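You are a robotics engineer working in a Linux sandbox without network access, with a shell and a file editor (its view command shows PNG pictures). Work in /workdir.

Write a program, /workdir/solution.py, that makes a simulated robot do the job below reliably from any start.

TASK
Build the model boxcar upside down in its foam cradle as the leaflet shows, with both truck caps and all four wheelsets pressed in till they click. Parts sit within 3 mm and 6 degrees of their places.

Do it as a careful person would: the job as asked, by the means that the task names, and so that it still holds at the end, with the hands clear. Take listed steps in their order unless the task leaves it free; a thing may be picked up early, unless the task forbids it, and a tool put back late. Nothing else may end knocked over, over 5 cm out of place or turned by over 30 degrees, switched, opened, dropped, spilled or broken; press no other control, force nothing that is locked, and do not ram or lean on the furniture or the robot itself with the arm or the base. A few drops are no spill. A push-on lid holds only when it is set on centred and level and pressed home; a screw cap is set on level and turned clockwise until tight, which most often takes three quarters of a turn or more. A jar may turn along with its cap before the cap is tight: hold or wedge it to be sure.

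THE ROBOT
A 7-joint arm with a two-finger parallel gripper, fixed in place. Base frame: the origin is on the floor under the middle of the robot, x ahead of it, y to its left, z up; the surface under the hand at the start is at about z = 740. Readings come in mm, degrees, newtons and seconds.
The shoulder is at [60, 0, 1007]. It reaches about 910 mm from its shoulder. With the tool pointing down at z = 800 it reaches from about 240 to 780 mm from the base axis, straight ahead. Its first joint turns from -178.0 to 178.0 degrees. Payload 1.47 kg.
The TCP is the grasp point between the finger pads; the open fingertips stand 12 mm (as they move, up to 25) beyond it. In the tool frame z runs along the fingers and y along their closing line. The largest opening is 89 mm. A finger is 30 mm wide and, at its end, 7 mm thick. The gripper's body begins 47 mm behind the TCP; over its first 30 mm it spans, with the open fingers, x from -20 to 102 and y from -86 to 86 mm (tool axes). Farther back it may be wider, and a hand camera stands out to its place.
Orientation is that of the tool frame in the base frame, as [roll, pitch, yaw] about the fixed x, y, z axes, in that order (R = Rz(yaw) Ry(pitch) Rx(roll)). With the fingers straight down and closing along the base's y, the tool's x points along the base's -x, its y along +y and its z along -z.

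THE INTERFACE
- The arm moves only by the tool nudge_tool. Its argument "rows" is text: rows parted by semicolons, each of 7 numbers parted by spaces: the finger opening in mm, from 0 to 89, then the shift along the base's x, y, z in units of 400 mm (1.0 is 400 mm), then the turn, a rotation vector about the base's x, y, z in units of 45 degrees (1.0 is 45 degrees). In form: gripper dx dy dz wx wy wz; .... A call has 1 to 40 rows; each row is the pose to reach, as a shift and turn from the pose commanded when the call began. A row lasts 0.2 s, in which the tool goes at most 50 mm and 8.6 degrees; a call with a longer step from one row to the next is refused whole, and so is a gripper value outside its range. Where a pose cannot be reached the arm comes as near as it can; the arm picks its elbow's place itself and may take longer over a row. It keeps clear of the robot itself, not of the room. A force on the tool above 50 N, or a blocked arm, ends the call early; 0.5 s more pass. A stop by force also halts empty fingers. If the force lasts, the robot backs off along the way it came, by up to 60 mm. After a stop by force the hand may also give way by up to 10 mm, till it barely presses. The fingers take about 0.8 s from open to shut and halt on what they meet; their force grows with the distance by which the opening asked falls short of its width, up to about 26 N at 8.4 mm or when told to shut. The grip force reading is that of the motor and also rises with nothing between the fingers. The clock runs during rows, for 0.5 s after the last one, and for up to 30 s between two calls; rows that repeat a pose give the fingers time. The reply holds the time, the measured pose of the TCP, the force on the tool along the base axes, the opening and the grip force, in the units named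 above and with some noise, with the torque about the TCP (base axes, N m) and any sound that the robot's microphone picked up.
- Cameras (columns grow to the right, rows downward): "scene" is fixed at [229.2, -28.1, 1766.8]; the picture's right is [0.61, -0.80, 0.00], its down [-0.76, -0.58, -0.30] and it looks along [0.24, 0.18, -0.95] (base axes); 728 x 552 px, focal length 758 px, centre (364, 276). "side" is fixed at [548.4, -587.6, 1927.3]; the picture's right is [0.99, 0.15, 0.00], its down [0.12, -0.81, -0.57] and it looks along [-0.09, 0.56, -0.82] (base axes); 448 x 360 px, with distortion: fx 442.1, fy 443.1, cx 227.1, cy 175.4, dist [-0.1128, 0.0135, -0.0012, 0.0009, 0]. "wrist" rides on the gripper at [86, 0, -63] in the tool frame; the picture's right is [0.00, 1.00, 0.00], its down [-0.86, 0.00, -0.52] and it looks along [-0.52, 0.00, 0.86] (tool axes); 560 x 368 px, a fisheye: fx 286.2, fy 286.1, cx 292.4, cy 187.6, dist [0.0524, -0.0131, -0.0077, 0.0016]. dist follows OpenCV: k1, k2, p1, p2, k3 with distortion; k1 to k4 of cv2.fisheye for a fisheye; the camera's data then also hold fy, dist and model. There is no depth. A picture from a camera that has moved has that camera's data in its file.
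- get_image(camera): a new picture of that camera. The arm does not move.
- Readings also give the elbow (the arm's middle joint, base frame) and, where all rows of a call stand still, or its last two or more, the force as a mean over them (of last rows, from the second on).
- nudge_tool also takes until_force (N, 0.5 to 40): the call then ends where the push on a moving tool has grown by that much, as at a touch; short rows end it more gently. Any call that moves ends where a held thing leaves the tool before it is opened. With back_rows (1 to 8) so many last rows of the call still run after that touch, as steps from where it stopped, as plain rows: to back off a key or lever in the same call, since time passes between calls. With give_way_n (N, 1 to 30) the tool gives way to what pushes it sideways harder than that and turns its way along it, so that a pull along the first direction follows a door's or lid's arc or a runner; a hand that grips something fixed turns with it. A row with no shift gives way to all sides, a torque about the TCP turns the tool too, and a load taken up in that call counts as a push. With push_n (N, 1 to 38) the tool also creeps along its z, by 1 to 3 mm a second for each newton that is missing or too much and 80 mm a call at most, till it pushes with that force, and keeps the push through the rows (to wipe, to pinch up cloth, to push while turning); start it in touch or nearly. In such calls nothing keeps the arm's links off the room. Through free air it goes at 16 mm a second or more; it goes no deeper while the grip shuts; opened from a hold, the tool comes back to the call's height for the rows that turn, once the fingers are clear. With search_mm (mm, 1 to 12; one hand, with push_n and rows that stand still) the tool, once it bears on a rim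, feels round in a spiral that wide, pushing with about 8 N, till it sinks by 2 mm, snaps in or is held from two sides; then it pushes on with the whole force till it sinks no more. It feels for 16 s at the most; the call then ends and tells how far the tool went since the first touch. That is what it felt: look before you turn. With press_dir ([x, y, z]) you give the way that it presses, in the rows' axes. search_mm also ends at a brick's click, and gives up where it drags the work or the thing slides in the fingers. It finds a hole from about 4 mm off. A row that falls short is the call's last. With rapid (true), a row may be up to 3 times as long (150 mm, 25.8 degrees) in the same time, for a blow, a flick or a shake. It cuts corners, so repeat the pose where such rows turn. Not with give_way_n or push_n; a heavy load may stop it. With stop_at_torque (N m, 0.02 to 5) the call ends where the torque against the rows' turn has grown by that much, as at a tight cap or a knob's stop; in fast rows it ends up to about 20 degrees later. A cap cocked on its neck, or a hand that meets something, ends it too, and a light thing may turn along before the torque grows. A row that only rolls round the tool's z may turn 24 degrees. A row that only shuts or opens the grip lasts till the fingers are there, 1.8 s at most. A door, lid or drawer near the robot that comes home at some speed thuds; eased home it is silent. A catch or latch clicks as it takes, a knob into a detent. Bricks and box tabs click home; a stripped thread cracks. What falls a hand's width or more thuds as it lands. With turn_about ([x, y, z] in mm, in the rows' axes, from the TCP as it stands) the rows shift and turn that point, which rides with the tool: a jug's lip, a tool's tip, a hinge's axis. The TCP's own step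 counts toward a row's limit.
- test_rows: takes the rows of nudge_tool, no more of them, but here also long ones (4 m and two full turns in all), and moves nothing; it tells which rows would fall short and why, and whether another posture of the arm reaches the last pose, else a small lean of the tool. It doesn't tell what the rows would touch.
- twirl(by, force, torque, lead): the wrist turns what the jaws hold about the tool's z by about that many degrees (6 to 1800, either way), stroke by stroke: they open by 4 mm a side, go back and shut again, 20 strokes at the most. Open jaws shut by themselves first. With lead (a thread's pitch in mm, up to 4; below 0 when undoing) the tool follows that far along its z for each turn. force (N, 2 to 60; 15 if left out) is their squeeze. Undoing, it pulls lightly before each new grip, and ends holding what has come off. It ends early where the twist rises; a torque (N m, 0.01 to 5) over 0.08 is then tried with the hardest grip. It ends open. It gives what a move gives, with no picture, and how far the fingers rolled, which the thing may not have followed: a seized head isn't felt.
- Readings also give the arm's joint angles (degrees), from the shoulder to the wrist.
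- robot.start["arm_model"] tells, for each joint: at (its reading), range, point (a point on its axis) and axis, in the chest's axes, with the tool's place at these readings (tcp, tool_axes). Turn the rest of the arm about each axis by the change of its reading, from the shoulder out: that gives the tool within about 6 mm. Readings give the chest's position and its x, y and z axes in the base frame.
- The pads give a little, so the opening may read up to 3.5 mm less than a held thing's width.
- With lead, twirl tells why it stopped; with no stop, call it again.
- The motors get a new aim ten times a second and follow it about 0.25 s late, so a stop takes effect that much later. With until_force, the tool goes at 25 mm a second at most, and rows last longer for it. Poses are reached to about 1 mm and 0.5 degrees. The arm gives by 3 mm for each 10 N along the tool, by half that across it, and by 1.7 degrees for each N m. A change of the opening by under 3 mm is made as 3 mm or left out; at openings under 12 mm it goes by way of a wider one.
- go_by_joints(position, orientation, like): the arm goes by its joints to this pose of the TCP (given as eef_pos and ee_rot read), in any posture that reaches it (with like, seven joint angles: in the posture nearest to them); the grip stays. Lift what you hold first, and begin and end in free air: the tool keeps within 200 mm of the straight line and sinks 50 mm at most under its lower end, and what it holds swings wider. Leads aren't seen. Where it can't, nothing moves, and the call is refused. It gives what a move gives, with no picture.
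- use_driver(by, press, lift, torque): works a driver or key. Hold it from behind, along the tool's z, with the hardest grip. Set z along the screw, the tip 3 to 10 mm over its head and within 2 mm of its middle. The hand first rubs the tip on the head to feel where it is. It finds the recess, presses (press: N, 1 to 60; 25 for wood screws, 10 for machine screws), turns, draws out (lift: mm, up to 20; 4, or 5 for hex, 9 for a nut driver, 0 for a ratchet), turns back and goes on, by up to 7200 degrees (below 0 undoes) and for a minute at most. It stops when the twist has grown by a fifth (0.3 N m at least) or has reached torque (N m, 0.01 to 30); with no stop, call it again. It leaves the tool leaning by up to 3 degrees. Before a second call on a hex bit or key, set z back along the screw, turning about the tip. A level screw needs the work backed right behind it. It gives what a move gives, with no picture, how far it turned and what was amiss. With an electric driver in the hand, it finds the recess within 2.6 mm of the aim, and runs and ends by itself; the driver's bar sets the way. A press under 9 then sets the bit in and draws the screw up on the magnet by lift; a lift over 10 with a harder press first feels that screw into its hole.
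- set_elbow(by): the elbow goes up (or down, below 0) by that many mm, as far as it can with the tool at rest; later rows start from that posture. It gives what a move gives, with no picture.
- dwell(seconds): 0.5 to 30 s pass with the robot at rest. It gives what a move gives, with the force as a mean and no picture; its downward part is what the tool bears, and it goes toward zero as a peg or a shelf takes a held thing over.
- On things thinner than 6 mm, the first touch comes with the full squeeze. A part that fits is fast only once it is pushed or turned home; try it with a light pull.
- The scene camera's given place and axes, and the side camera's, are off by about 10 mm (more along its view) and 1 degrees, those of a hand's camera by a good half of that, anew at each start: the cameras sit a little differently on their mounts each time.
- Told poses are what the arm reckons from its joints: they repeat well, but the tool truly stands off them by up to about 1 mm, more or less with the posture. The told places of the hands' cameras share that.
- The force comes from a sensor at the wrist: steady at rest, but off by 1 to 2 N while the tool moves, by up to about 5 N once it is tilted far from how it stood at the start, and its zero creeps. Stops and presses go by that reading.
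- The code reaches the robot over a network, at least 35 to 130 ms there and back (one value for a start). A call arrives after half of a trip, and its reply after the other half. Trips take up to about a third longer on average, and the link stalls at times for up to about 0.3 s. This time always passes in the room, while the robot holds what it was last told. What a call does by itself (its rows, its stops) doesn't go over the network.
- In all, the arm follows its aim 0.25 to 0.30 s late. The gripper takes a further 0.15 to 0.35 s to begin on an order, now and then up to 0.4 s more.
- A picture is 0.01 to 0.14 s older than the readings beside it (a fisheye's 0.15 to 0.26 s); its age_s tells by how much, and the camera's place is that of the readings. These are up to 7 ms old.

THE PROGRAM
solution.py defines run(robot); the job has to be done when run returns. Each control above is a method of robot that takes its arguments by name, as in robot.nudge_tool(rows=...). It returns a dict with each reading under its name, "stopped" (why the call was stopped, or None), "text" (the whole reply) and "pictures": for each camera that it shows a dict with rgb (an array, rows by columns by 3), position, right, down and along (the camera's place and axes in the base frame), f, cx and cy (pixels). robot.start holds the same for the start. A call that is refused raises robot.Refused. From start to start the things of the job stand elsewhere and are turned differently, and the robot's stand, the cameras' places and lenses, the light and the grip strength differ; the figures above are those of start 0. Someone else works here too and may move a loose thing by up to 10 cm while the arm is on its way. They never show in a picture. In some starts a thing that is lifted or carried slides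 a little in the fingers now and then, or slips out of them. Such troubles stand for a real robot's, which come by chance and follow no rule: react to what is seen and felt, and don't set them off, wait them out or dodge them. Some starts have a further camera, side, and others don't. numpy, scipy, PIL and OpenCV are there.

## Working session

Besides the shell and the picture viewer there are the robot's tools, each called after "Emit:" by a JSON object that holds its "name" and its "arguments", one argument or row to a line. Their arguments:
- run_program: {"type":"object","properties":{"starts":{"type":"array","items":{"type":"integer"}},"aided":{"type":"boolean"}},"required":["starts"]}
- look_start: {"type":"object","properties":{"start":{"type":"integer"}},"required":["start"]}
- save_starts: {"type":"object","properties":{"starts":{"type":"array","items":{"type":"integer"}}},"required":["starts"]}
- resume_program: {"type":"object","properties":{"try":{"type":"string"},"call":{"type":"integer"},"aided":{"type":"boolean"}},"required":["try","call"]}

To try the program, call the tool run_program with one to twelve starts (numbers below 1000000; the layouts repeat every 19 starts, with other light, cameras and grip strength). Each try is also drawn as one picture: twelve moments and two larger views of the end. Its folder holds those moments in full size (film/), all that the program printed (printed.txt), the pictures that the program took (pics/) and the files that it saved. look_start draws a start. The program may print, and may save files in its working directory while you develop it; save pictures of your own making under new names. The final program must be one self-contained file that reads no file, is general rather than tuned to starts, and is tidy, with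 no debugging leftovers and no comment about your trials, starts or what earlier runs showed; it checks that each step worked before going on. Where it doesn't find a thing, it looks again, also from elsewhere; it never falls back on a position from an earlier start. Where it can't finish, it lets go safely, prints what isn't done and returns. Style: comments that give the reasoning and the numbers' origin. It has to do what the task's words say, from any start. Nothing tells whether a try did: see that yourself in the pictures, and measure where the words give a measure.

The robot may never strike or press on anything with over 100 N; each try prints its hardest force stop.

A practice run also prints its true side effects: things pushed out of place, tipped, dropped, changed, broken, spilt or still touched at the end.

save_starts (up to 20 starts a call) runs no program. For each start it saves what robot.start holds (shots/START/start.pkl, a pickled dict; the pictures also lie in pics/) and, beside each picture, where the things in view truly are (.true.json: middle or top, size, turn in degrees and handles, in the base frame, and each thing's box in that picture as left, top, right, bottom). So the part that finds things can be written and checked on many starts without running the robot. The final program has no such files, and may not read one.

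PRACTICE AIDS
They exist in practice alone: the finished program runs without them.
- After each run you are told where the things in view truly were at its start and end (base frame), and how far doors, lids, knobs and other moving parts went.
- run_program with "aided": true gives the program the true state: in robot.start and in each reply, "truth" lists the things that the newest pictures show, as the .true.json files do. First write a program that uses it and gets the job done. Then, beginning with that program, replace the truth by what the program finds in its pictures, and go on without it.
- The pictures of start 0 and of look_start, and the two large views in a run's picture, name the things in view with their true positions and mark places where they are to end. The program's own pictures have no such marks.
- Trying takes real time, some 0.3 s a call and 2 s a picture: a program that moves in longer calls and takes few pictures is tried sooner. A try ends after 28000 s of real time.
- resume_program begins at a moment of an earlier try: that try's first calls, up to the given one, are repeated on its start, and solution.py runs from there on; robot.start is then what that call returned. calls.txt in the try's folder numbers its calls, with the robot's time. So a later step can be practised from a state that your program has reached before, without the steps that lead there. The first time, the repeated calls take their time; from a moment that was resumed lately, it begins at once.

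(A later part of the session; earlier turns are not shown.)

```bash
cd /workdir && cat src/g_pilot.py src/h_find.py
```

```text
# ---------------------------------------------------------------- ways over the bench

class Thing:
    """A part of the kit where it was last seen."""

    def __init__(self, kind, T, score=1.0, fitted=False):
        self.kind, self.T, self.score, self.fitted = kind, T, score, fitted

    def middle(self):
        return apply(self.T, self.kind.middle)

    def blocks(self):
        return placed(self.T, blocks_of(self.kind.shape))

    def overlaps(self, other):
        """Whether the two can't both be there. Parts may lie on the holder."""
        if (self.kind is HOLDER) != (other.kind is HOLDER):
            return False
        twins = self.kind is other.kind and norm(self.middle() - other.middle()) < 10
        return twins or clearance(self.blocks(), other.blocks()) < -3


class Bench:
    """What is known of the workplace."""

    def __init__(self, body):
        self.set_body(body)
        self.leaflet = None
        self.things = []

    def set_body(self, body):
        # The wall is on the far side from the robot.
        if apply(inv(body), SHOULDER)[1] > 0:
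            body = body @ flat(yaw=180)
        self.body, self.frame = body, body @ flat(z=-BODY_HEIGHT)
        self.level = self.frame[2, 3]
        xs, ys = (np.arange(low + 5, high, 15.0) for low, high in zip(TABLE_LOW, TABLE_HIGH))
        self.cells = apply(self.frame, grid_of(xs, ys))
        self.unseen = np.ones(self.cells.shape[:2])

    def leaflet_blocks(self):
        if self.leaflet is None:  # till it is measured, all the room behind the cradle is its own
            return leaflet_blocks(self.frame @ flat(y=45), spare=120)
        return leaflet_blocks(self.leaflet)

    def fixed_blocks(self):
        return np.vstack([placed(self.frame, np.vstack([[TABLE_TOP], CRADLE, FURNITURE])), self.leaflet_blocks()])

    def blocks(self, without=()):
        return np.vstack([self.fixed_blocks()] + [t.blocks() for t in self.things if t not in without])

    def loose(self, kind):
        return [thing for thing in self.things if thing.kind is kind and not thing.fitted]

    def forget(self, thing):
        self.things = [other for other in self.things if other is not thing]

    def over_table(self, points, margin=0.0):
        xy = apply(inv(self.frame), points)[..., :2]
        return (xy > TABLE_LOW + margin).all(-1) & (xy < TABLE_HIGH - margin).all(-1)


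def least(values, floor):
    """The least of the values, or None as soon as one is under the floor."""
    result = np.inf
    for value in values:
        if value < floor:
            return None
        result = min(result, value)
    return result


class Pilot:
    """Takes the hand, and what it holds, from place to place without touching anything."""

    def __init__(self, arm, bench):
        self.arm, self.bench = arm, bench
        self.held, self.in_hand = None, None  # the thing, and its pose in the tool's frame

    def gap(self, tool, opening, obstacles):
        moving = hand_blocks(tool, opening)
        if self.held:
            moving = np.vstack([moving, placed(tool @ self.in_hand, blocks_of(self.held.kind.shape))])
        return clearance(moving, obstacles)

    def ways(self, start, goal):
        """Lists of corners, straight over or by way of the bench's front, the best first."""
        def raised(T, height):
            return shifted(T, max(0.0, self.bench.level + height - T[2, 3]) * UP)

        def in_front(T, height, y):
            x = np.clip(apply(inv(self.bench.frame), T[:3, 3])[0], -250, 250)
            return pose(apply(self.bench.frame, (x, y, height)), T[:3, :3])

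        def cost(corners):
            # A part is carried low, so that it has not far to fall.
            places = np.array([T[:3, 3] for T in [start] + corners])
            heights = (places[1:, 2] + places[:-1, 2]) / 2 - self.bench.level
            return norm(np.diff(places, axis=0)) @ (heights - 45 if self.held else np.ones(len(heights)))

        ways = []
        # With the TCP 72 mm up, the fingertips and a held part pass over all that lies on the table.
        for height in (72, 90, 110, 135, 170, 220):
            first, last = raised(start, height), raised(goal, height)
            ways.append([first, last, goal])
            for y in (-85, -140):
                leave = [in_front(start, first[2, 3] - self.bench.level, y), in_front(start, height, y)]
                enter = [in_front(goal, height, y), in_front(goal, last[2, 3] - self.bench.level, y)]
                ways += [[first, *between, last, goal] for between in (enter, leave, leave + enter)]
        return sorted(ways, key=cost)

    def route(self, goal, opening):
        """The rows of the best way that is clear and in reach, or None."""
        arm, obstacles = self.arm, self.bench.blocks(without=[self.held])
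        tight = min(10.0, *(self.gap(T, opening, obstacles) - 1 for T in (arm.aim, goal)))
        refused = 0
        for corners in self.ways(arm.aim, goal):
            rows = []
            for a, b in zip([arm.aim] + corners, corners):
                if np.allclose(a, b, atol=1e-3):
                    continue
                wound = None if rows else arm.wound
                # The hand turns only with 10 mm to spare; it enters and leaves a tight spot straight and slowly.
                turns = norm(untwist(inv(a) @ b)[3:]) > 8
                gap = least((self.gap(T, opening, obstacles) if in_reach(T) else -99 for T in stride(a, b, 10, wound)),
                            10 if turns else tight)
                if gap is None:
                    break
                rows += stride(a, b, 32 if gap >= 10 else 14, wound) + [b]  # the repeat keeps the corner from being cut
            else:
                if not rows or arm.can_follow(rows):
                    return rows + [goal]
                refused += 1
                if refused == 3:
                    break
        return None

    def travel(self, goal, opening=None):
        """Goes there by a clear way, if there is one, and tells whether it arrived."""
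        arm = self.arm
        self.raise_elbow()
        rows = self.route(goal, arm.width if opening is None else min(opening, arm.width))
        if rows is None:
            return False
        if opening is not None and opening < arm.opening:
            arm.jaws(opening)
        return arm.follow(rows) and (opening is None or opening == arm.opening or arm.jaws(opening))

    def raise_elbow(self):
        """The arm lets its elbow drift sideways, where it would come near the shelving."""
        outward = unit((wrist_frame(self.arm.tool)[:3, 3] - SHOULDER) * [1, 1, 0])
        if abs(np.cross(UP, outward) @ (self.arm.elbow - SHOULDER)) > 70:
            self.arm.note(self.arm.robot.set_elbow(by=100))

    def viewpoints(self, point, distance, heading=None):
        """Poses that show this point in the part of the picture that the fingers leave free, best first."""
        # That part reaches from -6 to 43 degrees off the tool's z.
        camera = self.arm.mount.T[:3, 3]
        in_tool = camera + distance * spin("y", -20) @ UP
        wish = swing_and_heading(self.arm.aim)[1] if heading is None else heading
        outward = np.cross(unit((point - SHOULDER) * [1, 1, 0]), UP)
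        options = []
        for turn, pitch, lean in itertools.product(range(0, 360, 30), (0, 20), (0, 15, 30)):
            axes = Rotation.from_rotvec(lean * outward, degrees=True).as_matrix()
            axes = axes @ downward(wish + turn) @ spin("y", pitch)
            T = pose(point - axes @ in_tool, axes)
            slant = np.degrees(np.arccos(unit(apply(T, camera) - point)[2]))
            cost = slant + 0.3 * lean + abs(wrap(turn)) * (0.05 if heading is None else 0.5)
            if in_reach(T) and abs(wind(T)) < 135:
                options.append((cost, T))
        obstacles = self.bench.blocks(without=[self.held])
        for _, T in sorted(options, key=lambda option: option[0]):
            if self.gap(T, 89, obstacles) > 20:
                yield T

    def look_at(self, point, distance, heading=None):
        """A picture of this point from about so far away, or None where the hand can't get to see it."""
        for T in itertools.islice(self.viewpoints(point, distance, heading), 4):
            if self.travel(T, 89):
                return self.arm.look()
        return None


# ---------------------------------------------------------------- finding things

def ramp(values, low, high):
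    return np.clip((values - low) / (high - low), 0, 1)


def grid_of(xs, ys):
    return np.dstack(np.broadcast_arrays(xs[None, :], ys[:, None], 0.0))


def plan_view(view, image, points):
    """A picture's values at a grid of points, and which of them the picture shows."""
    local = apply(inv(view.camera()), points)
    uv = view.project(local).astype(np.float32)
    shown = view.framed(uv) & (unit(local)[..., 2] > 0.4)
    return cv2.remap(image, uv, None, cv2.INTER_LINEAR), shown


def redness(view):
    """0 on the table, the cradle and paper, 1 on the body's paint, whatever the colour cast."""
    r, g = view.rgb[..., 0] + 10, view.rgb[..., 1] + 10
    excess = (r - g) / (r + g)
    return ramp(excess - np.median(excess), 0.08, 0.25).astype(np.float32)


def red_oblong(views, height):
    """Where the views agree best on a red patch of the body's size at this height: (pose, score)."""
    xs, ys, step = np.arange(-300, 900, 4.0), np.arange(-900, 900, 4.0), 4.0
    points = grid_of(xs, ys) + height * UP
    red = sum(np.multiply(*plan_view(view, redness(view), points)) for view in views)
    around = grid_of(*[np.arange(-38, 39) * step] * 2)
    best = (None, -np.inf)
    for yaw in range(-90, 90, 5):
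        x, y, _ = np.moveaxis(abs(around @ spin("z", yaw)), -1, 0)
        inside = (x < 114) & (y < 28)
        rim = (x < 134) & (y < 48) & ~inside
        scores = cv2.filter2D(red, -1, inside / inside.sum() - rim / rim.sum(), borderType=cv2.BORDER_CONSTANT)
        if scores.max() > best[1]:
            best = (pose(points.reshape(-1, 3)[scores.argmax()], spin("z", yaw)), scores.max())
    return best


def body_in(view, near):
    """The body's pose as this one view has it, or None. It is first fitted to the red alone."""
    T, score = red_oblong([view], near[2, 3])
    if score < 0.4 or norm(T[:3, 3] - near[:3, 3]) > 90:
        return None
    T = T @ flat(yaw=180 * round(wrap(yaw_of(near) - yaw_of(T)) / 180))
    guess = Guess(T, [30, 30, 12, 0.6, 0.6, 10])
    in_red = copy.copy(view)
    in_red.tones = 60 * redness(view)[..., None]
    fit([Sighting(in_red, BODY, guess)], [guess], (24, 16, 10, 6, 4))
    sighting = Sighting(view, BODY, guess)
    fit([sighting], [guess], (3, 2, 1.5))
    return guess.T if sighting.agreement() > 0.5 else None


def calibrate(found, mount, near):
    """Fits the camera's mount and the body's pose, at its height, to (view, body in the camera's frame)s."""
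    body = Guess(near, [30, 30, 0.001, 0.001, 0.001, 10])
    for view, seen in found:
        # Each view starts where it matches. Its slack is then drawn in to what the arm may be off by.
        view.slack = Guess(np.eye(4), [0.4, 0.4, 0.4, 0.05, 0.05, 0.05])
        view.slack.T = inv(view.tool) @ body.T @ inv(seen) @ inv(mount.T)
    sightings = [Sighting(view, BODY, body) for view, _ in found]
    fit(sightings, [body, mount] + [view.slack for view, _ in found], (2, 2, 2, 1.5, 1.5))
    return body.T, min(s.agreement() for s in sightings)


def hidden(points, eye, blocks):
    """Which points have one of the blocks between themselves and the eye."""
    result = np.zeros(points.shape[:-1], bool)
    for middle, *halves in blocks:
        to_block = np.linalg.inv(halves).astype(np.float32)
        start = (eye - middle).astype(np.float32) @ to_block
        run = (points - eye).astype(np.float32) @ to_block + 1e-9
        t0, t1 = (-1 - start) / run, (1 - start) / run
        result |= np.maximum(np.minimum(t0, t1).max(-1), 0) < np.minimum(np.maximum(t0, t1).min(-1), 1)
    return result


def fingers_in(view):
    return placed(view.tool, [bounds(s) for s in finger_screen(round(view.opening)).blanks])


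def line_score(view, points, along):
    """How well each point lies on an edge of the picture that runs in its direction: 0 to 1."""
    tensor, shown = plan_view(view, view.tensor, points)
    normals = unit(view.pixels(points + along) - view.pixels(points))[..., ::-1] * [1, -1]
    return shown * sharpness(tensor, normals, 2) ** 6


def find_leaflet(views, bench):
    """The pose of the leaflet's foot, or None. At each of its lower corners three straight edges meet."""
    corners, merits = [], []
    for side in SIDES:
        spots = grid_of(side * np.arange(60, 360, 2.0), np.arange(42, 130, 2.0)).reshape(-1, 3)
        scores = 1.0
        for way, length in (((-side, 0, 0), 70), ((0, 1, 0), 110), (LEAFLET_LEAN[:3, 2], 150)):
            points = apply(bench.frame, spots[:, None] + np.outer(np.linspace(4, length, 16), way))
            scores *= 0.1 + sum(line_score(view, points, bench.frame[:3, :3] @ way).mean(1) for view in views)
        best = np.argsort(scores)[-500:]
        corners.append(spots[best])
        merits.append(scores[best])
    spans = corners[1][None] - corners[0][:, None]
    pairs = np.outer(*merits) * (abs(norm(spans) - LEAFLET_WIDTH) < 3)
    left, right = np.unravel_index(pairs.argmax(), pairs.shape)
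    rival = pairs[norm(corners[0] - corners[0][left]) > 15].max()
    if pairs.max() <= 2 * rival:
        return None
    x, y, _ = spans[left, right]
    return bench.frame @ flat(*(corners[0][left] + corners[1][right]) / 2, np.degrees(np.arctan2(y, x)))


SWELL = np.array([[1.0], [1.015], [1.07], [1.05]])  # takes in the cradle's dark rim


class Plan:
    """A picture laid flat on the table, as maps of how it differs from the bare table's colour."""

    STEP, HEIGHT = 1.5, 6.0

    def __init__(self, view, bench):
        self.view, self.yaw, eye = view, yaw_of(bench.frame), view.camera()[:3, 3]
        x, y, z = apply(inv(bench.frame), eye)
        xs, ys = (np.arange(max(low - 12, at - 1.3 * z), min(high + 12, at + 1.3 * z), self.STEP)
                  for at, low, high in zip((x, y), TABLE_LOW, TABLE_HIGH))
        self.points = apply(bench.frame, grid_of(xs, ys) + self.HEIGHT * UP)
        logs, shown = plan_view(view, np.log(cv2.GaussianBlur(view.rgb, (0, 0), 0.7) + 6), self.points)
        shown &= unit(eye - self.points)[..., 2] > 0.6
        fixed = np.vstack([placed(bench.frame, np.vstack([CRADLE * SWELL, FURNITURE[2:]])), fingers_in(view),
                           bench.leaflet_blocks()])
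        shown[shown] = ~hidden(self.points[shown], eye, fixed)
        self.shown, self.open = shown, shown.copy()
        # The table's edge and the cradle's rim are dark lines like an axle, so no part is sought on them.
        self.inner = bench.over_table(self.points, 6) & (abs(apply(inv(bench.frame), self.points)[..., :2]) > (132, 47)).any(-1)
        r, g, b = np.moveaxis(logs, -1, 0)
        tints = np.dstack([g, r - g, b - (r + g) / 2])
        # The table's own colour: first its median, then a local mean over what is near that median.
        table = shown & bench.over_table(self.points, 3)
        usual = np.median(tints[table], axis=0) if table.any() else np.zeros(3)
        bare = (table & (abs(tints - usual) < (0.8, 0.05, 0.06)).all(-1)).astype(np.float32)[..., None]
        sums = cv2.GaussianBlur(np.dstack([tints * bare, bare]), (0, 0), 8)
        light, red, blue = np.moveaxis(tints - (sums[..., :3] + 0.01 * usual) / (sums[..., 3:] + 0.01), -1, 0)
        grey, dark = ramp(blue, 0.05, 0.12), ramp(-light, 0.2, 0.7)
        self.maps = {UNDERFRAME: grey * dark, TRUCK: grey * ramp(-light, 0.1, 0.4),
                     WEIGHT: ramp(blue, 0.03, 0.09) * ramp(light, -0.9, -0.5), CAP: ramp(blue, 0.02, 0.08) * ramp(light, -0.25, 0.05),
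                     COUPLER: ramp(red, 0.17, 0.3) * ramp(-light, 0.1, 0.3), WHEELSET: dark * ramp(-red, -0.25, -0.15),
                     HOLDER: ramp(-blue, 0.08, 0.15) * ramp(light, -0.6, -0.3)}

    def shows(self, points, steepness):
        """Which spots of the table are in the picture, seen from at least so steeply above (a sine)."""
        corner = self.points[0, 0]
        j, i, _ = np.moveaxis(np.round((points - corner) @ spin("z", self.yaw) / self.STEP).astype(int), -1, 0)
        inside = (i >= 0) & (i < self.shown.shape[0]) & (j >= 0) & (j < self.shown.shape[1])
        steep = unit(self.view.camera()[:3, 3] - points)[..., 2] > steepness
        return inside & steep & self.shown[i * inside, j * inside]

    def worth(self, thing):
        """How far this picture is to be trusted on a thing: all of it in view, from above and near."""
        ray = self.view.camera()[:3, 3] - thing.middle()
        whole = self.shows(apply(thing.T, thing.kind.shape.corners), 0).mean()
        return whole * unit(ray)[2] ** 0.5 * (200 / max(norm(ray), 200)) ** 0.3

    def strike_out(self, thing):
        """Takes a thing that has been recognised out of the maps."""
        near = norm(self.points - thing.middle()) < norm(thing.kind.high - thing.kind.low)
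        blocks = thing.blocks()
        blocks[:, 1:] += 2 * unit(blocks[:, 1:])
        self.open[near] &= ~hidden(self.points[near], self.view.camera()[:3, 3], blocks)

    def seeds(self, kind):
        """Poses where the kind's outline from above matches its map best, with scores up to 1."""
        values = (self.maps[kind] * self.open).astype(np.float32)
        yaws = np.arange(0, kind.period or 1, 4 if kind in (UNDERFRAME, HOLDER) else 10)
        scores = np.array([cv2.filter2D(values, -1, stencil(kind, yaw), borderType=cv2.BORDER_CONSTANT)
                           for yaw in yaws])
        best = scores.max(0) * self.inner
        for _ in range(2 * kind.count + 2):
            at = np.unravel_index(best.argmax(), best.shape)
            if best[at] < 0.25:
                return
            yaw = self.yaw + yaws[scores[:, at[0], at[1]].argmax()]
            yield flat(*self.points[at] - self.HEIGHT * UP, yaw) @ flat(-kind.middle[0], 0, -kind.low[2]), best[at]
            best[norm(self.points - self.points[at]) < 14] = 0


@functools.lru_cache(None)
def stencil(kind, yaw):
    """Weights that add up what lies within a part's outline from above and take off its rim."""
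    reach = int(norm((kind.high - kind.middle)[:2]) / Plan.STEP) + 5
    points = grid_of(*[np.arange(-reach, reach + 1) * Plan.STEP] * 2) @ spin("z", yaw) + kind.middle - 50 * UP
    # A wheelset's bright wheels may be of any shade, so only its axle counts.
    solids = kind.shape.solids
    inside, whole = (np.any([s.hides(points.reshape(-1, 3), 1e5 * UP) for s in some], axis=0).reshape(points.shape[:2])
                     for some in (solids[:1] if kind is WHEELSET else solids, solids))
    near, far = (cv2.dilate(mask.astype(np.uint8), cv2.getStructuringElement(cv2.MORPH_ELLIPSE, (n, n))) > 0
                 for mask, n in ((whole, 3), (inside, 9)))
    rim = far & ~near
    return (inside / inside.sum() - rim / rim.sum()).astype(np.float32)


@functools.lru_cache(None)
def moves_within(reach, turn, step=1.0):
    shifts = np.arange(-reach, reach + 0.01, step)
    return [flat(x, y, 0, yaw) for x in shifts for y in shifts for yaw in np.unique(np.linspace(-turn, turn, 5))]


def tighten(sightings, reaches_mm=(2, 1.2, 0.8, 0.6)):
    """Fits sightings of one view, with a search that shrinks by these millimetres."""
    scale = sightings[0].view.focal[0] / norm(sightings[0].in_camera()[:3, 3])
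    fit(sightings, [s.guess for s in sightings], [max(1.5, mm * scale) for mm in reaches_mm])


def settle(view, kind, T):
    """Fits a part that lies on the table, from about this pose: (pose, agreement of its outline)."""
    # A wheelset may lie with one wheel up on its wooden holder.
    guess = Guess(T, [4, 4, 1.5, 5, 0.01, 10] if kind is WHEELSET else [4, 4, 0.3, 0.01, 0.01, 10])
    sighting = Sighting(view, kind.shape, guess)
    sighting.hunt(moves_within(7, min(kind.period, 360 / norm(kind.high - kind.low) * 1.2)))
    tighten([sighting])
    return guess.T, sighting.agreement()


def spot(plan, bench):
    """The loose things that one picture shows."""
    view, things = plan.view, []
    for kind in KINDS:
        for T, match in plan.seeds(kind):
            # A coupler's two ends look much alike from afar.
            ends = [T, T @ flat(2 * kind.middle[0], yaw=180)] if kind is COUPLER else [T]
            T, agreement = max((settle(view, kind, end) for end in ends), key=lambda result: result[1])
            thing = Thing(kind, T, agreement * min(1.0, match / 0.6))
            if thing.score > 0.45 and bench.over_table(thing.middle(), -5):
                sure = thing.score > 0.65
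                thing.score *= plan.worth(thing)
                if sure and kind is not HOLDER:
                    plan.strike_out(thing)
                if thing.score > 0.25:
                    things.append(thing)
    return things


def notice(view, bench):
    """Brings what is known of the loose things up to date with a picture."""
    plan = Plan(view, bench)
    new = spot(plan, bench)
    bench.unseen[plan.shows(bench.cells, 0.75)] = 0
    old = [t for t in bench.things if not t.fitted]
    for thing in old[:]:
        twins = [t for t in new if t.kind is thing.kind and norm(t.middle() - thing.middle()) < 12]
        twin = max(twins, key=lambda t: t.score, default=None)
        if twin:
            new.remove(twin)
            if twin.score > 0.8 * thing.score:
                thing.T, thing.score = twin.T, twin.score
        elif plan.shows(apply(thing.T, thing.kind.shape.corners), 0.75).all():
            if settle(view, thing.kind, thing.T)[1] < 0.6 or thing.score < 0.5:
                old.remove(thing)
    kept = []
    for thing in sorted(old + new, key=lambda t: (-t.score * t.kind.bulk() ** 0.15)):
        if not any(thing.overlaps(other) for other in kept):
            kept.append(thing)
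    bench.things = [t for t in bench.things if t.fitted] + kept
    return plan
```

```bash
cd /workdir && cat src/i_grasp.py src/j_survey.py src/y5.py src/z_log.py
```

```text
# ---------------------------------------------------------------- choosing a grasp

HOVER = 45.0  # the last picture of a part is taken from this far back along the fingers


class Grasp:
    """A way to take a part: the tool's pose in the part's frame, with the jaws shut on it.

    The tilt, about the closing line, gains reach and keeps the wrist from walls. The slide runs
    along the pads. With a skew, the pads meet the part at an angle. A part is fitted only from a
    square and upright grasp; the others serve to bring it to where there is room for that.
    """

    def __init__(self, kind, grip, turn, tilt, slide, skew):
        self.kind, self.grip, self.turn, self.skew = kind, grip, turn, skew
        self.dev = (grip.width, turn, tilt, slide, skew)
        axes, tip_to_tcp = downward(turn + skew) @ spin("y", tilt), flat(z=-tip_length(grip.width))
        first = grip is kind.grips[0]
        self.rolls = first and kind is WHEELSET  # a tilt about the axle leaves the hold as it is
        self.fits = first and not skew and abs(slide) < 10 and (self.rolls or not tilt)
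        if self.rolls:
            in_tips = flat(slide, 0, -grip.point[2]) @ tip_to_tcp
            self.in_part = pose(turn=axes) @ in_tips
            self.in_hand = inv(pose(turn=downward(turn)) @ in_tips)
            self.depth = grip.top - grip.point[2]
        else:
            # The lower corner of a tilted fingertip, 15 mm from its middle, has to stay off the floor.
            t = np.radians(tilt)
            height = max(grip.point[2], grip.floor + 15 * abs(np.sin(t)))
            self.in_part = flat(*grip.point[:2], height, turn + skew) @ flat(slide, yaw=-turn - skew)
            self.in_part = self.in_part @ pose(turn=axes) @ tip_to_tcp
            self.in_hand = inv(self.in_part)
            self.depth = grip.top - height + slide * np.tan(t) if abs(slide) < 15 * np.cos(t) - 1.5 else 0
        # The pads' edges meet skewed faces sooner.
        s = np.radians(abs(skew))
        self.span = (grip.width + 30 * np.sin(s)) / np.cos(s)
        self.cost = (abs(tilt) * (0.3 if self.rolls else 1) + slide**2 / 6 + 2 * abs(skew)
                     + (0 if self.fits else 100 + 8 * max(0, 5 - self.depth)))

    def __str__(self): return 'w%g turn %d tilt %d slide %d skew %d' % self.dev

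    def passes(self):
        """Whether the fingers get past the rest of the part."""
        fingers = placed(self.in_part, finger_blocks(self.span + 6))
        return self.rolls or not self.skew or clearance(fingers, blocks_of(self.kind.shape)) > 1

    def tool(self, T):
        """The tool's pose for a part at T. Only a grip on both wheels follows a wheelset's lean."""
        if not self.rolls:
            T = flat(*apply(T, self.grip.point * [1, 1, 0]), yaw_of(T)) @ flat(*self.grip.point * [-1, -1, 0])
        return T @ self.in_part


@functools.lru_cache(None)
def grasps_of(kind):
    tilts, skews = (0, 12, -12, 24, -24, 34, 43, 50), (0,) if kind is CAP else (0, 15, -15, 30, -30, 45, -45)
    options = [Grasp(kind, grip, *how) for grip in kind.grips
               for how in itertools.product(grip.turns, tilts, (0, 5, -5, 9, -9, 12, -12), skews)]
    # Beyond 30 degrees of skew, only a thin wall is sure to swing in line with the pads.
    sound = [grasp for grasp in options if grasp.depth > 2.4 and (abs(grasp.skew) < 45 or grasp.grip.width < 10)]
    return sorted(sound, key=lambda grasp: grasp.cost)


def room_for(tool, opening, obstacles):
    """The least gap around the hand on its way in and up, or -inf where the arm can't do that."""
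    way = [tool @ flat(z=-back) for back in (0, HOVER / 2, HOVER)] + [shifted(tool, 30 * UP)]
    if opening > 89 or not all(in_reach(T) and abs(wind(T)) < 170 for T in way):
        return -np.inf
    return clearance(np.vstack([hand_blocks(T, opening) for T in way]), obstacles)


def ranked_grasps(thing, bench, dearest=np.inf, without=()):
    """The few best grasps that have room, as (cost, grasp, opening)."""
    obstacles, options = bench.blocks(without=[thing, *without]), []
    for grasp in grasps_of(thing.kind):
        if grasp.cost > (options[3][0] if len(options) > 3 else dearest):
            break
        tool = grasp.tool(thing.T)
        for play in (12, 6):
            room = room_for(tool, grasp.span + play, obstacles)
            if room > 0.5 and grasp.passes:
                # A coupler is seen best with its knuckle towards the camera.
                blind = thing.kind is COUPLER and grasp.turn == 180
                wound = 0.02 * abs(wind(tool)) + 2 * max(0, abs(wind(tool)) - 145)
                cost = grasp.cost + 8 * max(0, 3.3 - room) + 12 - play + wound + 10 * blind
                options = sorted(options + [(cost, grasp, grasp.span + play)], key=lambda option: option[0])
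            if not -5 < room < 3:
                break
    return options[:4]
# ---------------------------------------------------------------- getting to know the bench

TABLE_HEIGHT = 740.0  # as told; the body is then touched to get its true height


def first_glance(pictures):
    """The body's rough pose from the pictures of cameras that have not been calibrated."""
    views = [View(picture, told_pose(picture), Guess(np.eye(4), np.ones(6))) for picture in pictures]
    return red_oblong(views, TABLE_HEIGHT + BODY_HEIGHT)


def locate_body(arm):
    """Finds the body, and with it the true mount of the hand's camera: (pilot, views, body in each)."""
    body, _ = first_glance(arm.robot.start["pictures"].values())
    pilot, views, found = Pilot(arm, Bench(body)), [], []
    bench = pilot.bench
    # Views from opposite sides tell an offset of the camera from an offset of the body.
    for distance, turn in ((260, 90), (190, 0), (190, 180), (260, 0), (260, 180)):
        view = pilot.look_at(bench.body[:3, 3], distance, yaw_of(bench.body) + turn)
        seen = body_in(view, bench.body) if view else None
        if seen is not None:
            if not found:
                bench.set_body(flat(*seen[:2, 3], bench.body[2, 3], yaw_of(seen)))
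            found.append((view, inv(view.camera()) @ seen))
        if len(found) == 3:
            break
    else:
        raise Trouble("the boxcar's body was not found")
    bench.set_body(calibrate(found, arm.mount, bench.body)[0])
    above = bench.body @ pose((0, 0, tip_length(0) + 12), downward(180))
    if not (pilot.travel(above, 0) and arm.feel(-22 * UP, TOUCH)):
        raise Trouble("the body could not be touched")
    touched = flat(*bench.body[:2, 3], arm.tool[2, 3] - tip_length(0), yaw_of(bench.body))
    arm.rise(30)
    arm.jaws(89)
    bench.set_body(calibrate(found, arm.mount, touched)[0])
    return pilot, found


def survey(pilot, found):
    """Looks over the whole table. The far views of the body also fix its heading better."""
    bench, views = pilot.bench, []
    # Six views from 270 mm cover the table; the first and the last take in the leaflet's corners.
    for x, y in ((-290, 80), (-280, -110), (-90, -120), (110, -120), (310, -110), (320, 80)):
        views.append(pilot.look_at(apply(bench.frame, (x, y, 0)), 270))
    views = [view for view in views if view]
    found = found + [(view, inv(view.camera()) @ bench.body) for view in views]
    bench.set_body(calibrate(found, pilot.arm.mount, bench.body)[0])
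    for x, y, distance in ((-250, 40, 330), (250, 40, 330), (-200, 20, 230), (200, 20, 230)):
        bench.leaflet = find_leaflet(views, bench)
        if bench.leaflet is not None:
            break
        view = pilot.look_at(apply(bench.frame, (x, y, 0)), distance)
        views += [view] if view else []
    for view in views:
        notice(view, bench)


def search(pilot, kind, near=None):
    """Looks where it hasn't looked, then everywhere again from nearer, till such a part is seen."""
    bench = pilot.bench
    if near is not None:
        bench.unseen[norm((bench.cells - near)[..., :2]) < 170] = 1
    for distance in (230, 250, 180):
        free = ~hidden(bench.cells + UP, bench.frame[:3, 3] + 1e5 * UP, bench.fixed_blocks())
        for _ in range(14):
            unseen = cv2.GaussianBlur(bench.unseen * free, (0, 0), 3) * bench.unseen * free
            if unseen.max() < 0.05:
                break
            if near is not None:
                unseen = unseen * np.exp(-norm((bench.cells - near)[..., :2]) / 80)
            point = bench.cells.reshape(-1, 3)[unseen.argmax()]
            bench.unseen[norm(bench.cells - point) < 40] = 0
            view = pilot.look_at(point, distance)
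            if view:
                notice(view, bench)
            dbg('search', kind.name, apply(inv(bench.frame), point)[:2], len(bench.loose(kind)))
            if bench.loose(kind):
                return
        bench.unseen[:] = 1
    raise Trouble(f"no loose {kind.name} was found")
def run(robot):
    arm = Arm(robot)
    pilot, found = locate_body(arm)
    survey(pilot, found)
    bench = pilot.bench
    NOTE['body'] = bench.body; NOTE['mount'] = arm.mount.T; NOTE['told'] = arm.told_mount; NOTE['leaflet'] = bench.leaflet
    dbg('things', [(t.kind.name[:7], round(t.score, 2)) for t in bench.things], bench.leaflet is not None)
    snap(pilot)
    b = Builder(pilot)
    try:
        b.build()
    except Trouble as e:
        print('TROUBLE', e, len(b.unfinished()))


# ---- development only
import pickle, time, traceback
NOTE = {}; _LOG = []
np.set_printoptions(precision=2, suppress=True, linewidth=200, legacy='1.25')
class Logged:
    def __init__(self, robot):
        self.robot, self.start, self.Refused, self.log = robot, robot.start, robot.Refused, []
    def __getattr__(self, name):
        def call(**kw):
            r = getattr(self.robot, name)(**kw)
            self.log.append((name, kw, r))
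            return r
        return call
_out = open('dev.txt', 'w')
def dbg(*a):
    print(len(_LOG[0].log), *a, file=_out); _out.flush()
_run = run
def run(robot):
    r = Logged(robot); _LOG.append(r); t = time.process_time()
    try:
        _run(r)
    finally:
        print('cpu', round(time.process_time() - t), 'calls', len(r.log), 'pics', sum(n == 'get_image' for n, _, _ in r.log))
        pickle.dump(dict(start=r.start, log=r.log, note=NOTE), open('log.pkl', 'wb'))
def snap(pilot):
    NOTE.setdefault('states', []).append((len(pilot.arm.robot.log), [(t.kind.name, t.T, t.score, t.fitted) for t in pilot.bench.things]))
```

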